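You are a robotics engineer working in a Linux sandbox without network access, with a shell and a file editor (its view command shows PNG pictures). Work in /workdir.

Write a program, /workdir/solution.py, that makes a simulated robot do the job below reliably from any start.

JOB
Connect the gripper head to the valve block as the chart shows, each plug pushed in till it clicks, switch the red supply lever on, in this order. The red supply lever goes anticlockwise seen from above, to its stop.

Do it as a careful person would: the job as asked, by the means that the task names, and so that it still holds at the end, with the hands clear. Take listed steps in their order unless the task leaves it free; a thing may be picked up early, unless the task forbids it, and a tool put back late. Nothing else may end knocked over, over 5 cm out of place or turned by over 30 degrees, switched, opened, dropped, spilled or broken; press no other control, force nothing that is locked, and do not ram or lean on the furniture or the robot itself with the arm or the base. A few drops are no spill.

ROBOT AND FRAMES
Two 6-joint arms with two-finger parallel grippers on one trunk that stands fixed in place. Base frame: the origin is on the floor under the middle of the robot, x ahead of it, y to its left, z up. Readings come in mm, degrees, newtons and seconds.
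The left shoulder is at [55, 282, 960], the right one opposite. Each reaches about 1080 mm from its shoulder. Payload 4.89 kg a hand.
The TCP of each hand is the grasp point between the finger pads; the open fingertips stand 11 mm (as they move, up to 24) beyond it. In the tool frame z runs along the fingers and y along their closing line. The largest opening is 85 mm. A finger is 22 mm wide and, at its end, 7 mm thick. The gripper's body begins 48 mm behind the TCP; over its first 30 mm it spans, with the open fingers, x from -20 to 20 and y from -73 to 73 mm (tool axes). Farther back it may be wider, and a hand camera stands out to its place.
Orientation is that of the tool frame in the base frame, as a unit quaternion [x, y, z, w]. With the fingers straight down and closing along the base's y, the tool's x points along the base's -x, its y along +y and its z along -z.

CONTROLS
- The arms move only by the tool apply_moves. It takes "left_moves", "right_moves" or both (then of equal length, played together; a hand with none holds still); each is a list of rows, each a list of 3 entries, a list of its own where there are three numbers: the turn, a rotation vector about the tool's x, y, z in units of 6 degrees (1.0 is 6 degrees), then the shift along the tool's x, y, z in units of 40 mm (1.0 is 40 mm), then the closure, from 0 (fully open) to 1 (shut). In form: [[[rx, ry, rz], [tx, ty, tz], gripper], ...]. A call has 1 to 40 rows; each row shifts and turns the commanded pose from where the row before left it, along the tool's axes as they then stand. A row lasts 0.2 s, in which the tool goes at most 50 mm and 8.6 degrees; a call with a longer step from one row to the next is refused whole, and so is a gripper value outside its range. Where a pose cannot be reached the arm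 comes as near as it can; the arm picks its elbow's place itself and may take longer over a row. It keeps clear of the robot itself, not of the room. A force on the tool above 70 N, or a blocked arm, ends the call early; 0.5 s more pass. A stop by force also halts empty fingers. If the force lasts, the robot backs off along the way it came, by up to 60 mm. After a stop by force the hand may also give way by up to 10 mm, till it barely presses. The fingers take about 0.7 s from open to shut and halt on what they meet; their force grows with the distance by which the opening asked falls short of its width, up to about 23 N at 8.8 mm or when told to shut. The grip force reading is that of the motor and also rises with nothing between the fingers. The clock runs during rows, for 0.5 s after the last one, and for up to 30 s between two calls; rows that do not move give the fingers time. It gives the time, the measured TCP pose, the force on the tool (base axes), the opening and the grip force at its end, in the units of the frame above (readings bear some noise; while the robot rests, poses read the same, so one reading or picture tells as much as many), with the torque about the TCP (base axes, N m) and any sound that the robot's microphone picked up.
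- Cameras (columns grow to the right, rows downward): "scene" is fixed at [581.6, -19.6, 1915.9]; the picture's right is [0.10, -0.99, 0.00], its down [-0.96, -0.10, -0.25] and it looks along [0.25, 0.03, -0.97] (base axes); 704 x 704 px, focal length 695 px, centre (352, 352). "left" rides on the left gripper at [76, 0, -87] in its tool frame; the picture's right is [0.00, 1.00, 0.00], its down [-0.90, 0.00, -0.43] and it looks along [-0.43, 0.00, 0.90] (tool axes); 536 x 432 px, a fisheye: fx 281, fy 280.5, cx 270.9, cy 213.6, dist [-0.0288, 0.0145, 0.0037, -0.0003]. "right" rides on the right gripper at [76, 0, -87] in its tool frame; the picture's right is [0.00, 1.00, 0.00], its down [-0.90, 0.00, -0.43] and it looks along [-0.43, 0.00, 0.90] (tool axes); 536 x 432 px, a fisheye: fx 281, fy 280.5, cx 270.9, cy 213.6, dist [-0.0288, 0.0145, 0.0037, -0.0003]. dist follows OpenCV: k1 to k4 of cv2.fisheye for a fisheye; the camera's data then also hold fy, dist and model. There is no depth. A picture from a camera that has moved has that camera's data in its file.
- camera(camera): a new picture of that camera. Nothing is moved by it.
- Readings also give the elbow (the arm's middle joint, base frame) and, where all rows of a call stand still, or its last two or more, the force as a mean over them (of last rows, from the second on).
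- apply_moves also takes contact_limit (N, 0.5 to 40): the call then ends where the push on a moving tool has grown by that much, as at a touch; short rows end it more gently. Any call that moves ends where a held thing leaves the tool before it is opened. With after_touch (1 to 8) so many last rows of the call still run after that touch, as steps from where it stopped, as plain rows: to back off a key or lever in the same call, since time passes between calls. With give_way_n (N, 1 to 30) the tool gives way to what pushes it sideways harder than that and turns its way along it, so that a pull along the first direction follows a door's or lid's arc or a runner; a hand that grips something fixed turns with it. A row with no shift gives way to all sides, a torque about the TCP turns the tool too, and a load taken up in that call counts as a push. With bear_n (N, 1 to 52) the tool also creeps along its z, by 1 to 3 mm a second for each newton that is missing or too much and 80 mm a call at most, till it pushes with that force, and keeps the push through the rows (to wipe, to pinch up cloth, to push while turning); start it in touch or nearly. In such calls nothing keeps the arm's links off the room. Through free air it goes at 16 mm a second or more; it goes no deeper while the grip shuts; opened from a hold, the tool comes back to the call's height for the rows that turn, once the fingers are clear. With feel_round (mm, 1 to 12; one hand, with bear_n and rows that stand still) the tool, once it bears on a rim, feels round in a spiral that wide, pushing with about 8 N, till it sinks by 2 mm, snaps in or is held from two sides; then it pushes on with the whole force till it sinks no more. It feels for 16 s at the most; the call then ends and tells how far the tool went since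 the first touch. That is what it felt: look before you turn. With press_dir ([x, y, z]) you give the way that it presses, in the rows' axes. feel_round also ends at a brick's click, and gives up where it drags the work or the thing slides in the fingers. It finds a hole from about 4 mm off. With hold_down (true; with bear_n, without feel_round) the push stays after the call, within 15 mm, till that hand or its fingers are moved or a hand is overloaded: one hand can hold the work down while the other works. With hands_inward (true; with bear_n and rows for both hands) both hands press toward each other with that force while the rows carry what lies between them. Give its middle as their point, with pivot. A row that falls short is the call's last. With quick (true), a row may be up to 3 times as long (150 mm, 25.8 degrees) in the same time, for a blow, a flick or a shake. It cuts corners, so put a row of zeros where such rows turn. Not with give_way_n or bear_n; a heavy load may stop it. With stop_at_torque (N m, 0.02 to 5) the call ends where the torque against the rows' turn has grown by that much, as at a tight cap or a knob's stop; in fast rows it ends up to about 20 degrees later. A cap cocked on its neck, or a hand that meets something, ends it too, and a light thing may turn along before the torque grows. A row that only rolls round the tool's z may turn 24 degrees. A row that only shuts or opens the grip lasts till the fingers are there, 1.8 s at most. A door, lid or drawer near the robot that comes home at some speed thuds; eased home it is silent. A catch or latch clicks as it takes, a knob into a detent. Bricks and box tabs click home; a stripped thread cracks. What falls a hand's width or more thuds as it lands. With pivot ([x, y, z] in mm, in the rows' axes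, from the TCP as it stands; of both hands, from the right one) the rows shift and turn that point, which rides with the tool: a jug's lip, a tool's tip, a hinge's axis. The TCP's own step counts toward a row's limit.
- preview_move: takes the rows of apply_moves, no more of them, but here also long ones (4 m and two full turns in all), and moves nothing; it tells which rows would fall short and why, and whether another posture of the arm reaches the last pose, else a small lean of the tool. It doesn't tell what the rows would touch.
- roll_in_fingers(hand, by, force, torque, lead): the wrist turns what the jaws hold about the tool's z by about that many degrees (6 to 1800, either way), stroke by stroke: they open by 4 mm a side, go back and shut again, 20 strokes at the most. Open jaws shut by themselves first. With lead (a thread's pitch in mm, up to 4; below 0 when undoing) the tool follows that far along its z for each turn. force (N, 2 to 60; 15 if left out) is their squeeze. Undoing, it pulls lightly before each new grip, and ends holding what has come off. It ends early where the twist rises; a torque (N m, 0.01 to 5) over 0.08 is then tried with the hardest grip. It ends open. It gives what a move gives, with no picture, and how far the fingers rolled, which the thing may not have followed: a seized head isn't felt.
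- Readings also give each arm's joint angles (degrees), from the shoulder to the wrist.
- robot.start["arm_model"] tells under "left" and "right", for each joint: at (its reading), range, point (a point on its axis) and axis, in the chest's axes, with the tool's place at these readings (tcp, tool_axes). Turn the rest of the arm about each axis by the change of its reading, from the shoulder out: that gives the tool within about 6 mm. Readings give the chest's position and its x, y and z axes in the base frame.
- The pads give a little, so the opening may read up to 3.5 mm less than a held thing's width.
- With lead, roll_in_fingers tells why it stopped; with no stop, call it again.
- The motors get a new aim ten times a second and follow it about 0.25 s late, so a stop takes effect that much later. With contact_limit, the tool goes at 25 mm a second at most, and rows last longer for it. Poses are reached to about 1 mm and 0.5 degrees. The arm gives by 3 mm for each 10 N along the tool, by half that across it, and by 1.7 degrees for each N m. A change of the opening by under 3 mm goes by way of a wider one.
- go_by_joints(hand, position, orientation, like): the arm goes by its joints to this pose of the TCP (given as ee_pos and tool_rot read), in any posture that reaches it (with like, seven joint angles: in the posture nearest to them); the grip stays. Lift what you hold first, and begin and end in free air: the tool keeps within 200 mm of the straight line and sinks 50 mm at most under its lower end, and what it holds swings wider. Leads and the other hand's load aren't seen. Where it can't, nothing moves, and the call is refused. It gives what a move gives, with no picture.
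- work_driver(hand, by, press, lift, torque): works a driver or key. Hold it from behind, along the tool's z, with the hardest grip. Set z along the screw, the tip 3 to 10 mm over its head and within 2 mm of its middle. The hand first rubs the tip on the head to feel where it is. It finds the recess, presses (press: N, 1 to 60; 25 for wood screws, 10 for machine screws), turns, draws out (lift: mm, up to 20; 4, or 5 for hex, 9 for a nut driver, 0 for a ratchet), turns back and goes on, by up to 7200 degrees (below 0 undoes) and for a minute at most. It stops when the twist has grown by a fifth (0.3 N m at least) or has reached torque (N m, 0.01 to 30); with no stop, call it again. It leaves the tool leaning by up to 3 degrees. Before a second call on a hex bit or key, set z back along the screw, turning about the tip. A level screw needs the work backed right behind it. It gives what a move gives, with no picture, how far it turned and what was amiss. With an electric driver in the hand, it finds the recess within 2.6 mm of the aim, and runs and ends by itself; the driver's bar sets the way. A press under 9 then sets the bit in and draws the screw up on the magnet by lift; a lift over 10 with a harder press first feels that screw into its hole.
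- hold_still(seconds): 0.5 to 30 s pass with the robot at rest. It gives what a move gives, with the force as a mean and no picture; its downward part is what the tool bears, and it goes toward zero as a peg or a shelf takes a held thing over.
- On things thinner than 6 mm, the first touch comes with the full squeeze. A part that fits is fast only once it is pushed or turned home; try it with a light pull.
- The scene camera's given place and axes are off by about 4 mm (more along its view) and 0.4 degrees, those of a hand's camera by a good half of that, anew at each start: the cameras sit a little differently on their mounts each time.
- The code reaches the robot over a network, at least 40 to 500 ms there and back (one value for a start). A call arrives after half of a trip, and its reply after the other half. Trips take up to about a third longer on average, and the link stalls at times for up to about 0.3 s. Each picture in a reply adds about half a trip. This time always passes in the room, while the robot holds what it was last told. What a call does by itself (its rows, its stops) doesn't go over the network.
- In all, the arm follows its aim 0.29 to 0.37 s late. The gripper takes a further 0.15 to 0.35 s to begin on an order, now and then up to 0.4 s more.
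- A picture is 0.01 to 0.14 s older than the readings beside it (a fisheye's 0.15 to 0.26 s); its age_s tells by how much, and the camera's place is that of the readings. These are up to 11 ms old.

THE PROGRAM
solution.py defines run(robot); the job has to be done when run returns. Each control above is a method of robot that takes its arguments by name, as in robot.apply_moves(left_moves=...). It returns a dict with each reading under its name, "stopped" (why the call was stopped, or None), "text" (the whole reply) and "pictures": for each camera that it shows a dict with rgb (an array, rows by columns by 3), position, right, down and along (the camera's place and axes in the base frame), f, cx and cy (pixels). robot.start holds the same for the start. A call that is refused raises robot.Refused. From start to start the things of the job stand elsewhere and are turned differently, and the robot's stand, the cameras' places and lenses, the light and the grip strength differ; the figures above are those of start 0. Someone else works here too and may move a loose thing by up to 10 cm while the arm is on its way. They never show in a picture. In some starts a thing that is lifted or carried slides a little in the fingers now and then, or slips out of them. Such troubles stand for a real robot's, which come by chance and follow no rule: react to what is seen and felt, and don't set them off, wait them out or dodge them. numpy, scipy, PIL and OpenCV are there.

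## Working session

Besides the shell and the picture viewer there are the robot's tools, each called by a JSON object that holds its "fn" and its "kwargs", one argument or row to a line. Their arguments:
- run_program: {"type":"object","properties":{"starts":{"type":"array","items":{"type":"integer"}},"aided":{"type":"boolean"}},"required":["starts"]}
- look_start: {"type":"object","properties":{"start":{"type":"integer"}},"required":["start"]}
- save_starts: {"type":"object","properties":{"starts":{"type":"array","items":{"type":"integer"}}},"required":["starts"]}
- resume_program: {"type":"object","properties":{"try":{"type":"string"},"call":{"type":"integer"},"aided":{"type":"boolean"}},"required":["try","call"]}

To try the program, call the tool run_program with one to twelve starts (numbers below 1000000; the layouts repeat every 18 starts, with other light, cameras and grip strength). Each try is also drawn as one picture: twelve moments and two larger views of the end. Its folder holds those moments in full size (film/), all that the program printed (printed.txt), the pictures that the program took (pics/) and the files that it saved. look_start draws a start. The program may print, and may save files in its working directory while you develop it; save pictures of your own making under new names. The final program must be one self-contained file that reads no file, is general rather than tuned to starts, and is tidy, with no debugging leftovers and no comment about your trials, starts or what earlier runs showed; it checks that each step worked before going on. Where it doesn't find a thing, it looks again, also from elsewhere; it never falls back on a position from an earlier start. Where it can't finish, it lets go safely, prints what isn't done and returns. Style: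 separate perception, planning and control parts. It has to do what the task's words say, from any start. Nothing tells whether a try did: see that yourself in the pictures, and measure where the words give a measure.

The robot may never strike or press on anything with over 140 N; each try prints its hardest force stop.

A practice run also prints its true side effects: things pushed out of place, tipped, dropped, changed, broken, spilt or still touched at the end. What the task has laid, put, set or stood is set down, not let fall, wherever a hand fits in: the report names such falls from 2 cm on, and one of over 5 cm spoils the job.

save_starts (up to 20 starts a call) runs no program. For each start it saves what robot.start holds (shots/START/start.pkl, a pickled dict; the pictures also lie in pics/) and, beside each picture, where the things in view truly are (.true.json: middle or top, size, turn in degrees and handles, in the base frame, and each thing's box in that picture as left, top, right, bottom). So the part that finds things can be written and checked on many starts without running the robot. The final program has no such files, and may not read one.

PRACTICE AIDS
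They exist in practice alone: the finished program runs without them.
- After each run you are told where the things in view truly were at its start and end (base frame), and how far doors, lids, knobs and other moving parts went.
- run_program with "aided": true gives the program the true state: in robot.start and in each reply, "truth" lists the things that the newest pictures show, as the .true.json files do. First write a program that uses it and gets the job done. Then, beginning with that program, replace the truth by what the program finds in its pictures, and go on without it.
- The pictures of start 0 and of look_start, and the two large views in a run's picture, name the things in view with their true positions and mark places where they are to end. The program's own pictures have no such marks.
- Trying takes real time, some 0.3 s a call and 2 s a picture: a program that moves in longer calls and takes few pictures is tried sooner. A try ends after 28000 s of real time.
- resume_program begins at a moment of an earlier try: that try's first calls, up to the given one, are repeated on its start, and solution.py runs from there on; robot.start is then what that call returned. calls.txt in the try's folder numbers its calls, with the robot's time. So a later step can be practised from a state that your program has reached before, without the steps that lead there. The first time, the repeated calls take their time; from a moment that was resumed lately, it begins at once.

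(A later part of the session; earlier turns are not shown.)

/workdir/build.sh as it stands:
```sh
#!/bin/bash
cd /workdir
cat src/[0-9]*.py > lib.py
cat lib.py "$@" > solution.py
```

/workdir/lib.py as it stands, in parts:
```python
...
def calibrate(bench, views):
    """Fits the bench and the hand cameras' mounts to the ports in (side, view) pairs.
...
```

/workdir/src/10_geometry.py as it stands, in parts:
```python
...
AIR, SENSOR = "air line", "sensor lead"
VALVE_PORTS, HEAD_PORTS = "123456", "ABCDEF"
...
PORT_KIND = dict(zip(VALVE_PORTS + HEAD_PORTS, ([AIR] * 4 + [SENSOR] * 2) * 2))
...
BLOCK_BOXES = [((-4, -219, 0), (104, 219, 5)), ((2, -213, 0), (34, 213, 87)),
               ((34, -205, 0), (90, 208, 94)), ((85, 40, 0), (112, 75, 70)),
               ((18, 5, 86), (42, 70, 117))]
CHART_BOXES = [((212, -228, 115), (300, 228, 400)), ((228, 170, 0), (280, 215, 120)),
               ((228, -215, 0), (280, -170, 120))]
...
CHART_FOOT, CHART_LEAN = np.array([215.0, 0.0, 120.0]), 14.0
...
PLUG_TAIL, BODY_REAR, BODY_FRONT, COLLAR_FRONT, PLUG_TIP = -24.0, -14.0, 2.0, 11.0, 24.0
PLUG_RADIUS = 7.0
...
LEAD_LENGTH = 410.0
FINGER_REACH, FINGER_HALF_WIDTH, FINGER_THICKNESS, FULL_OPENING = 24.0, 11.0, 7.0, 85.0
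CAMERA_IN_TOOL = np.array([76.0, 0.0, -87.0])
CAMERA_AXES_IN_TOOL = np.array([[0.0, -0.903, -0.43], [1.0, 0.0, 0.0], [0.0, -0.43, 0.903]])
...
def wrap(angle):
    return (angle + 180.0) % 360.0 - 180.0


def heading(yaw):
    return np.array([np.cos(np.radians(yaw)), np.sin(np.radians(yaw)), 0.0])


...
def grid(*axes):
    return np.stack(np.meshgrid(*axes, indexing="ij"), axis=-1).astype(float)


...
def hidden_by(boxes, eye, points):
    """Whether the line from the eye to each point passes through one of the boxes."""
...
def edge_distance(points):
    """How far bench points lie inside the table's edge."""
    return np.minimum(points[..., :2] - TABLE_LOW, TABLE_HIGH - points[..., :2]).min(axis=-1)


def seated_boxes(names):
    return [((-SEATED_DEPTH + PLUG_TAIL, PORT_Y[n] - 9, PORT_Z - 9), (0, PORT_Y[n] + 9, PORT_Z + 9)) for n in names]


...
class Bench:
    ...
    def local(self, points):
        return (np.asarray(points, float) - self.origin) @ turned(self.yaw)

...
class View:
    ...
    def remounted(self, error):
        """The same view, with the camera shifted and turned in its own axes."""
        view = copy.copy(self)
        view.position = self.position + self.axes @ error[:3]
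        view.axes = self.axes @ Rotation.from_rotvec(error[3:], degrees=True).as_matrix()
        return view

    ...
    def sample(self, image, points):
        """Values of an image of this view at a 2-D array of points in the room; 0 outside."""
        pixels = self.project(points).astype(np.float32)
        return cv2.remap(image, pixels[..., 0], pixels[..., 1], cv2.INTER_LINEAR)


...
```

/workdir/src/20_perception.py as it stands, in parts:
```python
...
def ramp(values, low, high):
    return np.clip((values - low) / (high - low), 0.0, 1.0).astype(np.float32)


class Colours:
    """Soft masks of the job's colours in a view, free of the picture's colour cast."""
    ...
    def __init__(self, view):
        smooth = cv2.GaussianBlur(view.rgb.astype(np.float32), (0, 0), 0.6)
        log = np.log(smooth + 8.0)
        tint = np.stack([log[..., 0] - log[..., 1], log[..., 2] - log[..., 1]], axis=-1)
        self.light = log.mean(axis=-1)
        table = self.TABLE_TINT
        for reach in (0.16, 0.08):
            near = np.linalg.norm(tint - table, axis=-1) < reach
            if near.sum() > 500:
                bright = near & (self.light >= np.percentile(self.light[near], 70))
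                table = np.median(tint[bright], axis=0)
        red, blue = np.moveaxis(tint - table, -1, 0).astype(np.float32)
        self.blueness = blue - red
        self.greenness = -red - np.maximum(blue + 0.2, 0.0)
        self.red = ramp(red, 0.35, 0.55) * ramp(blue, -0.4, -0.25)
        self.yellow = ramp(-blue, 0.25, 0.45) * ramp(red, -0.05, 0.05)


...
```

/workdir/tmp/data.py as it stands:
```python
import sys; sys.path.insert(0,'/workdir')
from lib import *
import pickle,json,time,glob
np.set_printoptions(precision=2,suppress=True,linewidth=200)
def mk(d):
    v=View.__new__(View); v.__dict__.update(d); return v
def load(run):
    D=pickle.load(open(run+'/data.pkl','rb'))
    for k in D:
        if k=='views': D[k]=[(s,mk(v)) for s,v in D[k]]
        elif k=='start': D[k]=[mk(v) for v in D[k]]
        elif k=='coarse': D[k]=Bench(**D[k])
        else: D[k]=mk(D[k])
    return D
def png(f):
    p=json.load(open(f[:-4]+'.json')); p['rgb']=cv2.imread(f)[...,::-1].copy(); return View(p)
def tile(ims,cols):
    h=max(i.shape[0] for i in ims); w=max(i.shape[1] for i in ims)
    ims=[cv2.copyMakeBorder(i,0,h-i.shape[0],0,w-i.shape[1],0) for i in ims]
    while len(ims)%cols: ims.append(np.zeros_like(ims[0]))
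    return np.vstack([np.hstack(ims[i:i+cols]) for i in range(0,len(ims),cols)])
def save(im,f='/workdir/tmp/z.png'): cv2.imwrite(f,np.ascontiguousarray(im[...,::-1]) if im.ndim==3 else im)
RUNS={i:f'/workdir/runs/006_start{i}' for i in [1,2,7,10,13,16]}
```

```bash
cd /workdir && python - <<'E'
s=open('src/20_perception.py').read()
s=s.replace('''        log = np.log(smooth + 8.0)
        tint = np.stack([log[..., 0] - log[..., 1], log[..., 2] - log[..., 1]], axis=-1)
        self.light = log.mean(axis=-1)
''','''        log = np.log(smooth + 8.0)
        tint = np.stack([log[..., 0] - log[..., 1], log[..., 2] - log[..., 1]], axis=-1)
        self.light = log.mean(axis=-1)
''')
s=s.replace('''        self.red = ramp(red, 0.35''','''        self.body = {AIR: ramp(blue, 0.28, 0.5) * ramp(-red, 0.0, 0.08), SENSOR: ramp(np.minimum(-red, -blue), 0.08, 0.25)}
        self.layers = np.dstack([self.light, red, blue])
        self.red = ramp(red, 0.35''')
open('src/20_perception.py','w').write(s)
E
cat > src/22_leads.py <<'E'


@dataclass
class Plug:
    """A plug lying on the table: its middle and heading in the bench frame."""
    kind: str
    centre: np.ndarray
    yaw: float
    misfit: float = 0.0
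    distance: float = 0.0

    def along(self, offset):
        return self.centre + offset * heading(self.yaw)


def clear_of_hand(view, points, opening):
    """Whether a hand camera sees these points past its own fingers."""
    rays = (points - view.position) @ view.axes @ CAMERA_AXES_IN_TOOL.T
    steps = (FINGER_HALF_WIDTH + 2.0 - CAMERA_IN_TOOL[0]) / np.minimum(rays[..., 0], -1e-6)
    y, z = np.abs(steps * rays[..., 1]), CAMERA_IN_TOOL[2] + steps * rays[..., 2]
    tip = FINGER_REACH + 4.0 - 11.0 * (opening / FULL_OPENING) ** 2
    finger = (z < tip) & (y > 0.36 * opening) & (y < opening / 2 + 14.0 + 1.1 * np.maximum(tip - 20.0 - z, 0.0))
    return ~finger & (z > -35.0)


class TopView:
    """A hand camera's picture laid out flat at one height, on a grid of bench points."""

    def __init__(self, view, bench, middle, half, step, opening=FULL_OPENING, seated=(), z=PLUG_RADIUS):
        self.step, self.z = step, z
        self.corner = np.asarray(middle[:2], float) - half
        span = np.arange(0.0, 2 * half + step / 2, step)
        self.points = grid(self.corner[0] + span, self.corner[1] + span, [z])[:, :, 0]
        self.eye = bench.local(view.position)
        world = bench.world(self.points)
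        colours = Colours(view)
        rows, columns = np.indices(colours.light.shape)
        lit = (np.hypot(columns - view.centre[0], rows - view.centre[1]) < 0.98 * view.focal[0]).astype(np.float32)
        self.seen = ((view.sample(lit, world) > 0.99) & clear_of_hand(view, world, opening)
                     & ~hidden_by(BLOCK_BOXES + CHART_BOXES + seated_boxes(seated), self.eye, self.points))
        self.body = {kind: view.sample(mask, world) * self.seen for kind, mask in colours.body.items()}
        layers = view.sample(colours.layers, world)
        self.contrast = (layers - self._ground(layers)) * self.seen[..., None]
        self.thing = ramp(np.linalg.norm(self.contrast * [1.0, 1.5, 1.5], axis=-1), 0.07, 0.2)

    def _ground(self, layers):
        """The colours of the surface under the leads."""
        skip = max(int(round(3.0 / self.step)), 1)
        nearest = ndimage.distance_transform_edt(~self.seen[::skip, ::skip], return_distances=False, return_indices=True)
        coarse = np.clip((layers[::skip, ::skip][tuple(nearest)] - [3.0, 0, 0]) * 90 + [0, 128, 128], 0, 255)
        ground = (cv2.medianBlur(coarse.round().astype(np.uint8), 15).astype(np.float32) - [0, 128, 128]) / 90 + [3.0, 0, 0]
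        return cv2.resize(ground.astype(np.float32), None, fx=skip, fy=skip)[:layers.shape[0], :layers.shape[1]]

    def at(self, image, points):
        cells = np.moveaxis((np.asarray(points)[..., :2] - self.corner) / self.step, -1, 0)
        return ndimage.map_coordinates(image.astype(np.float32, copy=False), cells, order=1)

    def _outline(self, points, pose, blur):
        """Soft masks of a plug's coloured parts and of all of it, as this view would show them."""
        axis, across = heading(pose[2]), heading(pose[2] + 90.0)
        offset, rays = points - np.r_[pose[:2], self.z], points - self.eye
        lean, skew = rays @ axis / rays[:, 2], rays @ across / rays[:, 2]
        stretch = np.sqrt(1.0 + skew ** 2)
        miss = np.abs(offset @ across) / stretch
        nearest = offset @ axis - lean * (offset @ across) * skew / stretch ** 2

        def soft(inside):
            return 0.5 + 0.5 * np.tanh(inside / blur)

        def cylinder(rear, front, radius):
            chord = lean * np.sqrt(np.maximum(radius ** 2 - miss ** 2, 0.0)) / stretch
            cover = soft(radius - miss) * soft(nearest + np.abs(chord) - rear) * soft(front - nearest + np.abs(chord))
            return cover, nearest + chord

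        barrel, entry = cylinder(BODY_REAR, COLLAR_FRONT, PLUG_RADIUS)
        relief, pin = cylinder(PLUG_TAIL, BODY_REAR, 3.0)[0], cylinder(COLLAR_FRONT, PLUG_TIP, 3.5)[0]
        coloured = np.maximum(barrel * soft(BODY_FRONT - entry), relief * (1.0 - barrel * soft(entry - BODY_FRONT)))
        return coloured, np.maximum(np.maximum(barrel, relief), pin)

    def fit_plug(self, kind, spot, yaws=range(0, 360, 20)):
        """The plug whose coloured body shows at this spot."""
        distance = np.linalg.norm(spot - self.eye)
        near = self.seen & (np.linalg.norm(self.points - spot, axis=-1) < 36.0)
        points, body, thing = self.points[near], self.body[kind][near], self.thing[near]
        blur = 0.6 + distance / 350.0

        def misses(pose):
            coloured, whole = self._outline(points, pose, blur)
            return np.r_[body - coloured, 0.7 * whole * (1.0 - thing), 0.25 * (1.0 - whole) * thing]

        lean = (spot - self.eye) / (spot - self.eye)[2]
        guesses = [np.r_[spot[:2] + (6.0 + 2.0 * lean @ heading(yaw)) * heading(yaw)[:2], yaw] for yaw in yaws]
        guesses.sort(key=lambda pose: np.sum(misses(pose) ** 2))
        starts = guesses[:1] + [g for g in guesses if abs(wrap(g[2] - guesses[0][2])) > 100][:1]
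        fit = min((least_squares(misses, g, diff_step=None, x_scale=[1, 1, 4], max_nfev=12) for g in starts), key=lambda f: f.cost)
        coloured = self._outline(points, fit.x, blur)[0]
        misfit = np.sum((body - coloured) ** 2) / (np.sum(body ** 2) + np.sum(coloured ** 2) + 1e-6)
        if np.sum(coloured) * self.step ** 2 < 150.0:
            misfit = 1.0
        return Plug(kind, np.r_[fit.x[:2], self.z], wrap(fit.x[2]), misfit, distance)

    def plugs(self, kinds=(AIR, SENSOR)):
        found = []
        for kind in kinds:
            blob = cv2.GaussianBlur(self.body[kind], (0, 0), 3.5 / self.step)
            peaks = (blob > 0.55) & (blob == ndimage.maximum_filter(blob, int(13 / self.step)))
            for spot in self.points[peaks & (edge_distance(self.points) > -60.0)]:
                found.append(self.fit_plug(kind, spot))
        return distinct([plug for plug in found if plug.misfit < 0.3], 8.0)


def distinct(plugs, apart):
    """Of the plugs that are sightings of the same one, the best."""
    kept = []
    for plug in sorted(plugs, key=lambda p: p.misfit + p.distance / 2000.0):
        if all(plug.kind != other.kind or np.linalg.norm(plug.centre - other.centre) > apart for other in kept):
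            kept.append(plug)
    return kept
E
cat > tmp/t10.py <<'E'
from data import *
import io,contextlib
ims=[]
for i in [1,2,10,13,16]:
    D=load(RUNS[i])
    with contextlib.redirect_stdout(io.StringIO()): b,m=calibrate(D['coarse'],D['views'])
    T=[t for f in glob.glob(f'../shots/{i}/pics/*.true.json') for t in json.load(open(f))['things'] if 'yaw' in t]
    for k in ['side_left','side_right','front_left','front_right']:
        v=D[k].remounted(m[k.split('_')[1]]); t0=time.process_time()
        tv=TopView(v,b,b.local(v.position)+[60,0,0],320,1.5); t1=time.process_time()
        P=tv.plugs(); out=[]
        for p in P:
            w=b.world(p.centre); t=min(T,key=lambda t:np.linalg.norm(t['centre']-w))
            ty=t['yaw']+90-b.yaw; ty=wrap(2*ty)/2
            out.append('%.0f/%.0f/%.2f'%(np.linalg.norm((t['centre']-w)[:2]),wrap(p.yaw-ty),p.misfit))
        print(i,k,'%.1f %.1f'%(t1-t0,time.process_time()-t1),' '.join(out))
        if i in (1,16) and 'side' in k:
            ims.append((np.dstack([tv.thing,tv.body[SENSOR]*.7+.3*tv.seen,tv.body[AIR]])[::-1,::-1]*255).astype(np.uint8))
save(tile(ims,2))
E
./build.sh; cd tmp; python t10.py
```

```text
1 side_left 0.3 0.4 1/-2/0.04 1/0/0.05 0/1/0.06 1/-1/0.05 3/1/0.05 3/0/0.04
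1 side_right 0.3 0.4 66/37/0.02 130/38/0.04 1/0/0.05 4/0/0.03 2/1/0.04 1/-1/0.07
1 front_left 0.3 0.2 1/-3/0.06 1/-4/0.05
1 front_right 0.4 0.4 129/50/0.04 2/-6/0.07 1/-4/0.07 19/155/0.22
2 side_left 0.5 0.4 0/0/0.03 1/6/0.02 1/0/0.06 0/1/0.04 0/1/0.04 1/-0/0.04
2 side_right 0.4 0.5 1/-1/0.02 1/2/0.03 52/12/0.02 82/10/0.02 1/0/0.05 0/0/0.03
2 front_left 0.4 0.2 
2 front_right 0.4 0.2 3/4/0.04 2/-1/0.03
10 side_left 0.4 0.5 1/1/0.04 1/-1/0.04 1/2/0.06 1/-1/0.06 2/-2/0.04 1/-1/0.04
10 side_right 0.4 0.4 104/5/0.02 0/1/0.02 100/4/0.02 2/2/0.06 1/-0/0.02 1/0/0.09
10 front_left 0.3 0.4 3/-6/0.06 4/-12/0.03 3/-4/0.05 1/5/0.06 3/-6/0.05 3/-4/0.05
10 front_right 0.6 0.3 2/4/0.03 2/4/0.05 104/3/0.03 98/49/0.06
13 side_left 0.6 0.5 1/-1/0.03 1/1/0.04 2/0/0.05 2/-0/0.08 1/1/0.04 1/2/0.05
13 side_right 0.7 0.4 1/1/0.02 0/1/0.02 62/9/0.03 89/8/0.02 1/1/0.04 2/1/0.04
13 front_left 0.4 0.1 
13 front_right 0.4 0.2 2/3/0.03 1/0/0.02
16 side_left 0.7 0.3 1/1/0.04 0/1/0.05 1/-1/0.04 0/1/0.06 2/1/0.05
16 side_right 0.3 0.4 147/-7/0.02 90/-8/0.03 1/0/0.02 1/0/0.03 1/-0/0.02 2/2/0.12
16 front_left 0.4 0.2 3/-6/0.05 1/-4/0.06
16 front_right 0.5 0.2 0/-7/0.03 3/5/0.09
```

View /workdir/tmp/z.png

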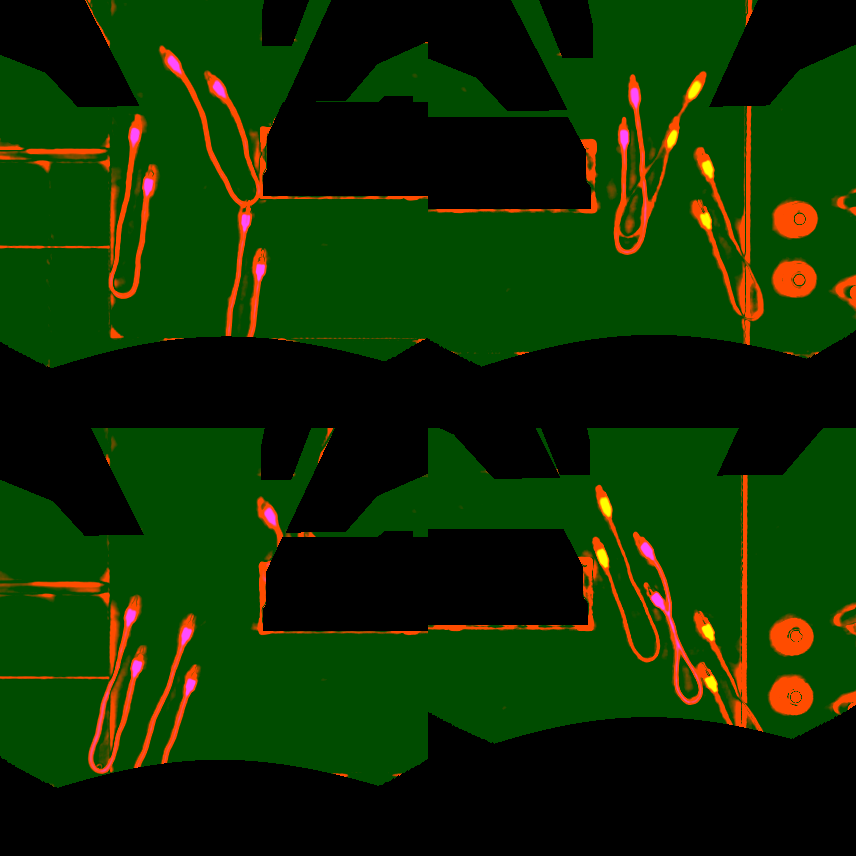

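```bash
cd /workdir && cat > src/23_trace.py <<'E'


def trace(top, plug, ends=(), length=LEAD_LENGTH + 30.0):
    """Follows a plug's cable by a beam search over smooth curves.

    Returns the likeliest course and, for each (point, yaw) in ends, how well the cable
    can be followed into it, from 0 to 1.
    """
    light, red, blue = np.moveaxis(top.contrast, -1, 0)
    signal = (blue - red) / 0.22 if plug.kind == AIR else -light / 0.1 - np.maximum(blue - red - 0.15, 0.0) / 0.1
    signal, seen = signal.astype(np.float32), top.seen.astype(np.float32)
    stride, bends = 4.0, np.array([-17.0, -9.0, -3.5, 0.0, 3.5, 9.0, 17.0])
    beams = np.array([[*(plug.along(PLUG_TAIL) + side * heading(plug.yaw + 90.0))[:2], plug.yaw + 180.0, 0.0]
                      for side in (-1.5, 0.0, 1.5)])
    courses = beams[:, None, :2]
    quality = np.zeros(len(ends))
    for count in range(1, int(length / stride)):
        parents = np.repeat(np.arange(len(beams)), len(bends))
        bend = np.tile(bends, len(beams))
        yaw = beams[parents, 2] + bend
        ahead = np.column_stack([np.cos(np.radians(yaw)), np.sin(np.radians(yaw))])
        spots, across = beams[parents, :2] + stride * ahead, ahead[:, ::-1] * [-4.5, 4.5]
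        middle = top.at(signal, spots)
        flank = np.maximum(np.minimum(top.at(signal, spots + across), top.at(signal, spots - across)), 0.0)
        reward = np.where(top.at(seen, spots) > 0.9, np.clip(middle - 0.7 * flank, 0.0, 1.0), 0.35)
        scores = beams[parents, 3] + reward - (bend / 22.0) ** 2
        order = np.argsort(-scores)
        cells = np.round(np.column_stack([spots / 2.0, yaw / 12.0])[order]).astype(np.int64) @ [1 << 32, 1 << 16, 1]
        keep = order[np.sort(np.unique(cells, return_index=True)[1])[:500]]
        beams = np.column_stack([spots, yaw, scores])[keep]
        courses = np.concatenate([courses[parents[keep]], beams[:, None, :2]], axis=1)
        for k, (point, end_yaw) in enumerate(ends if count * stride > 0.55 * LEAD_LENGTH else ()):
            there = (np.linalg.norm(beams[:, :2] - point[:2], axis=1) < 6.0) & (np.abs(wrap(beams[:, 2] - end_yaw)) < 40.0)
            if there.any():
                quality[k] = max(quality[k], beams[there, 3].max() / count)
    return courses[0], quality


def glyph_of(ink):
    """A character's ink, cut out and brought to a standard size."""
    rows, columns = np.nonzero(ink > 0.5)
    if len(rows) < 5:
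        return np.zeros(16 * 16)
    height, middle = np.ptp(rows) + 1.0, (columns.min() + columns.max()) / 2.0
    width = max(np.ptp(columns) + 1.0, 0.6 * height)
    cut = cv2.getRectSubPix(ink.astype(np.float32), (int(width * 1.2), int(height * 1.2)), (middle, (rows.min() + rows.max()) / 2.0))
    glyph = cv2.GaussianBlur(cv2.resize(cut, (16, 16), interpolation=cv2.INTER_AREA), (0, 0), 0.7).ravel()
    return (glyph - glyph.mean()) / (np.linalg.norm(glyph - glyph.mean()) + 1e-9)


def read_column(cells, kinds, names):
    """The names on a column of tiles, or None where they are in doubt."""
    samples = []
    for name in names:
        canvas = cv2.putText(np.zeros((96, 96), np.uint8), name, (18, 72), cv2.FONT_HERSHEY_SIMPLEX, 2.2, 255, 8, cv2.LINE_AA)
        samples.append(glyph_of(canvas / 255.0))
    glyphs = [glyph_of(ramp(cell, np.percentile(cell, 15), np.percentile(cell, 97))) for cell in cells]
    likeness = np.array(glyphs) @ np.array(samples).T - [[kind != PORT_KIND[name] for name in names] for kind in kinds]
    rows, columns = linear_sum_assignment(-likeness)
    print(likeness[rows, columns].round(2), min(likeness[a, columns[a]] + likeness[b, columns[b]] - likeness[a, columns[b]] - likeness[b, columns[a]] for a, b in itertools.combinations(rows, 2)))  #DBG
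    return [names[k] for k in columns] if likeness[rows, columns].min() > 0.45 else None


def read_chart(view, bench):
    """The chart's (valve port, head port) pairs, or None where it can't be read in this view."""
    down, right = grid(np.arange(260.0, -20.0, -0.5), np.arange(260.0, -260.0, -0.5)).transpose(2, 0, 1)
    slope = np.array([np.sin(np.radians(CHART_LEAN)), 0.0, np.cos(np.radians(CHART_LEAN))])
    points = bench.world(CHART_FOOT + down[..., None] * slope + right[..., None] * [0.0, 1.0, 0.0])
    light, red, blue = np.moveaxis(view.sample(Colours(view).layers, points), -1, 0)
    paper_red, paper_blue = np.median(red[140:420, 400:640]), np.median(blue[140:420, 400:640])
    coloured = ((red < paper_red - 0.14) & (light > 0)).astype(np.uint8)
    tiles = cv2.morphologyEx(cv2.morphologyEx(coloured, cv2.MORPH_CLOSE, np.ones((19, 3))), cv2.MORPH_OPEN, np.ones((121, 1)))
    tiles = cv2.morphologyEx(cv2.morphologyEx(tiles, cv2.MORPH_CLOSE, np.ones((1, 45))), cv2.MORPH_OPEN, np.ones((121, 21)))
    count, _, stats, _ = cv2.connectedComponentsWithStats(tiles)
    boxes = sorted(tuple(box[:4]) for box in stats[1:] if box[3] > 280 and 50 < box[2] < 130)
    if len(boxes) != 2 or abs(boxes[0][3] - boxes[1][3]) > 25:
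        return None
    columns, middles = [], []
    for (left, top, width, height), names in zip(boxes, (VALVE_PORTS, HEAD_PORTS)):
        pitch = height / len(names)
        cuts = [np.s_[int(top + (k + 0.1) * pitch):int(top + (k + 0.9) * pitch), left + width // 6:left + width - width // 6]
                for k in range(len(names))]
        kinds = [AIR if np.median(blue[cut]) > paper_blue + 0.15 else SENSOR for cut in cuts]
        columns.append(read_column([np.exp(light[cut]) for cut in cuts], kinds, names))
        middles.append(top + (np.arange(len(names)) + 0.5) * pitch)
    if None in columns:
        return None
    across = np.linspace(boxes[0][0] + boxes[0][2], boxes[1][0], 60)
    darkest = ndimage.minimum_filter1d(light, 13, axis=0)
    lines = [[ndimage.map_coordinates(darkest, [np.linspace(a, b, 60), across], order=1).mean() for b in middles[1]] for a in middles[0]]
    pairs = [(columns[0][a], columns[1][b]) for a, b in zip(*linear_sum_assignment(lines))]
    return pairs if all(PORT_KIND[a] == PORT_KIND[b] for a, b in pairs) else None
E
cat > tmp/t11.py <<'E'
from data import *
import io,contextlib
ims=[]
for i in [1,2,10,13,16]:
    D=load(RUNS[i])
    with contextlib.redirect_stdout(io.StringIO()): b,m=calibrate(D['coarse'],D['views'])
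    print(i,read_chart(D['scene'],b),read_chart(D['chart'].remounted(m['right']),b))
    for k in ['side_left','side_right']:
        v=D[k].remounted(m[k.split('_')[1]]); 
        tv=TopView(v,b,b.local(v.position)+[60,0,0],320,1.5); t1=time.process_time()
        P=tv.plugs(); im=v.sample(v.rgb,b.world(tv.points)).copy()
        out=[]
        for n,p in enumerate(P):
            O=[q for q in P if q is not p and q.kind==p.kind]
            c,q=trace(tv,p,[(o.along(PLUG_TAIL),o.yaw) for o in O])
            out.append(' '.join('%.2f'%x for x in sorted(q)[::-1][:2]))
            cv2.polylines(im,[((c[:85]-tv.corner)/tv.step)[:,::-1].astype(np.int32)],False,(255,0,0),1)
        print('  ',k,' | '.join(out),round(time.process_time()-t1,1))
        if i in(1,10,13): ims.append(im[::-1,::-1])
save(tile(ims,3))
E
./build.sh; cd tmp; python t11.py
```

```text
[0.56 0.49 0.67 0.41 0.17 0.91] 0.062385917
[0.58 0.15 0.46 0.26 0.13 0.83] 0.037643313
1 None None
   side_left 0.94 0.00 | 0.00 0.00 | 0.00 0.00 | 0.94 0.00 | 0.94 0.00 | 0.95 0.00 1.9
   side_right 0.91 0.00 | 0.91 0.00 | 0.92 | 0.90 0.00 | 0.91 | 0.91 0.00 1.7
[0.39 0.84 0.83 0.82 0.82 0.25] 0.028389692
[0.18 0.91 0.91 0.96 0.8  0.45] 0.29389632
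2 None None
   side_left 0.95 0.00 | 0.84 0.00 | 0.94 0.00 | 0.95 0.00 | 0.95 0.00 | 0.86 0.00 1.8
   side_right 0.00 0.00 | 0.00 0.00 | 0.91 0.00 | 0.00 0.00 | 0.95 | 0.95 1.8
[0.43 0.8  0.82 0.85 0.83 0.31] 0.030691385
[0.17 0.88 0.91 0.96 0.81 0.57] 0.26306975
[0.54 0.46 0.65 0.47 0.73 0.94] 0.038274884
[0.46 0.18 0.48 0.27 0.68 0.86] 0.05336854
10 None None
   side_left 0.00 0.00 | 0.95 0.00 | 0.00 0.00 | 0.95 0.00 | 0.89 0.00 | 0.89 0.00 1.8
   side_right 0.95 0.00 | 0.86 0.80 | 0.95 0.00 | 0.00 | 0.89 0.00 | 0.00 1.8
[ 0.83  0.43  0.43 -0.52  0.18  0.78] 0.068760335
[ 0.87 -0.1   0.33 -0.75  0.16  0.74] 0.02269423
13 None None
   side_left 0.94 0.00 | 0.95 0.95 | 0.95 0.94 | 0.95 0.93 | 0.95 0.94 | 0.95 0.95 1.9
   side_right 0.95 0.00 | 0.95 0.00 | 0.91 0.00 | 0.00 0.00 | 0.93 | 0.94 1.7
[0.29 0.85 0.81 0.82 0.86 0.26] 0.032310545
[0.16 0.89 0.94 0.97 0.85 0.34] 0.19393462
[ 0.73  0.45  0.47 -0.58  0.13  0.75] 0.067077935
[ 0.78 -0.15  0.32 -0.81  0.29  0.49] 0.030879319
16 None None
   side_left 0.00 0.00 | 0.95 0.00 | 0.94 0.00 | 0.00 0.00 | 0.00 0.00 1.4
   side_right 0.00 0.00 | 0.00 0.00 | 0.95 0.00 | 0.94 | 0.95 0.00 | 0.94 1.7
```

View /workdir/tmp/z.png

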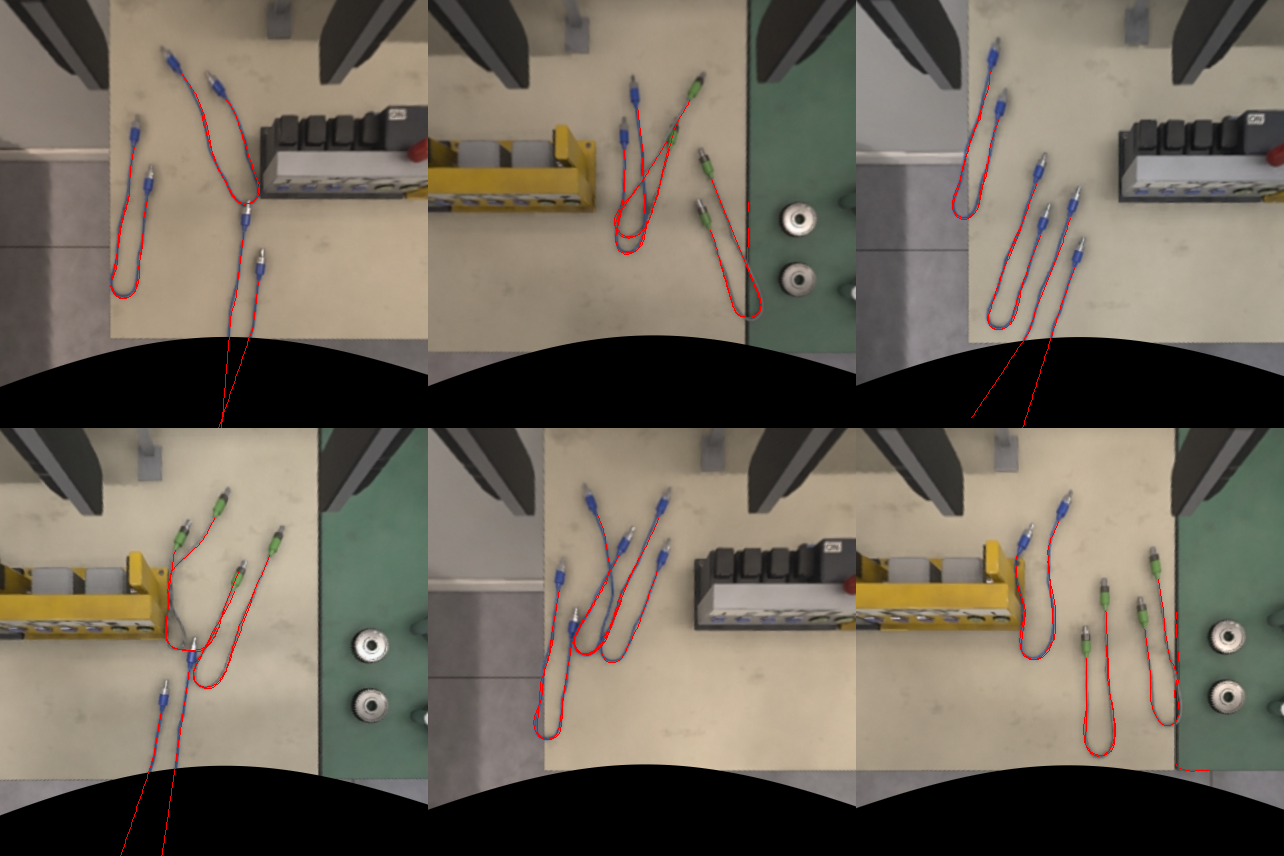

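```bash
cd /workdir/tmp && cat > t12.py <<'E'
from data import *
import io,contextlib
ims=[]
for i in [2,13]:
    D=load(RUNS[i])
    with contextlib.redirect_stdout(io.StringIO()): b,m=calibrate(D['coarse'],D['views'])
    for view in D['scene'],D['chart'].remounted(m['right']):
        down, right = grid(np.arange(260.0, -20.0, -0.5), np.arange(260.0, -260.0, -0.5)).transpose(2, 0, 1)
        slope = np.array([np.sin(np.radians(CHART_LEAN)), 0.0, np.cos(np.radians(CHART_LEAN))])
        points = b.world(CHART_FOOT + down[..., None] * slope + right[..., None] * [0.0, 1.0, 0.0])
        light, red, blue = np.moveaxis(view.sample(Colours(view).layers, points), -1, 0)
        pr=np.median(red[140:420, 400:640])
        ims+= [view.sample(view.rgb,points)[::2,::2], np.dstack([(ramp(pr-red,0,.3)*255).astype(np.uint8)]*3)[::2,::2]]
save(tile(ims,2))
E
python t12.py
```

```text
(no output)
```

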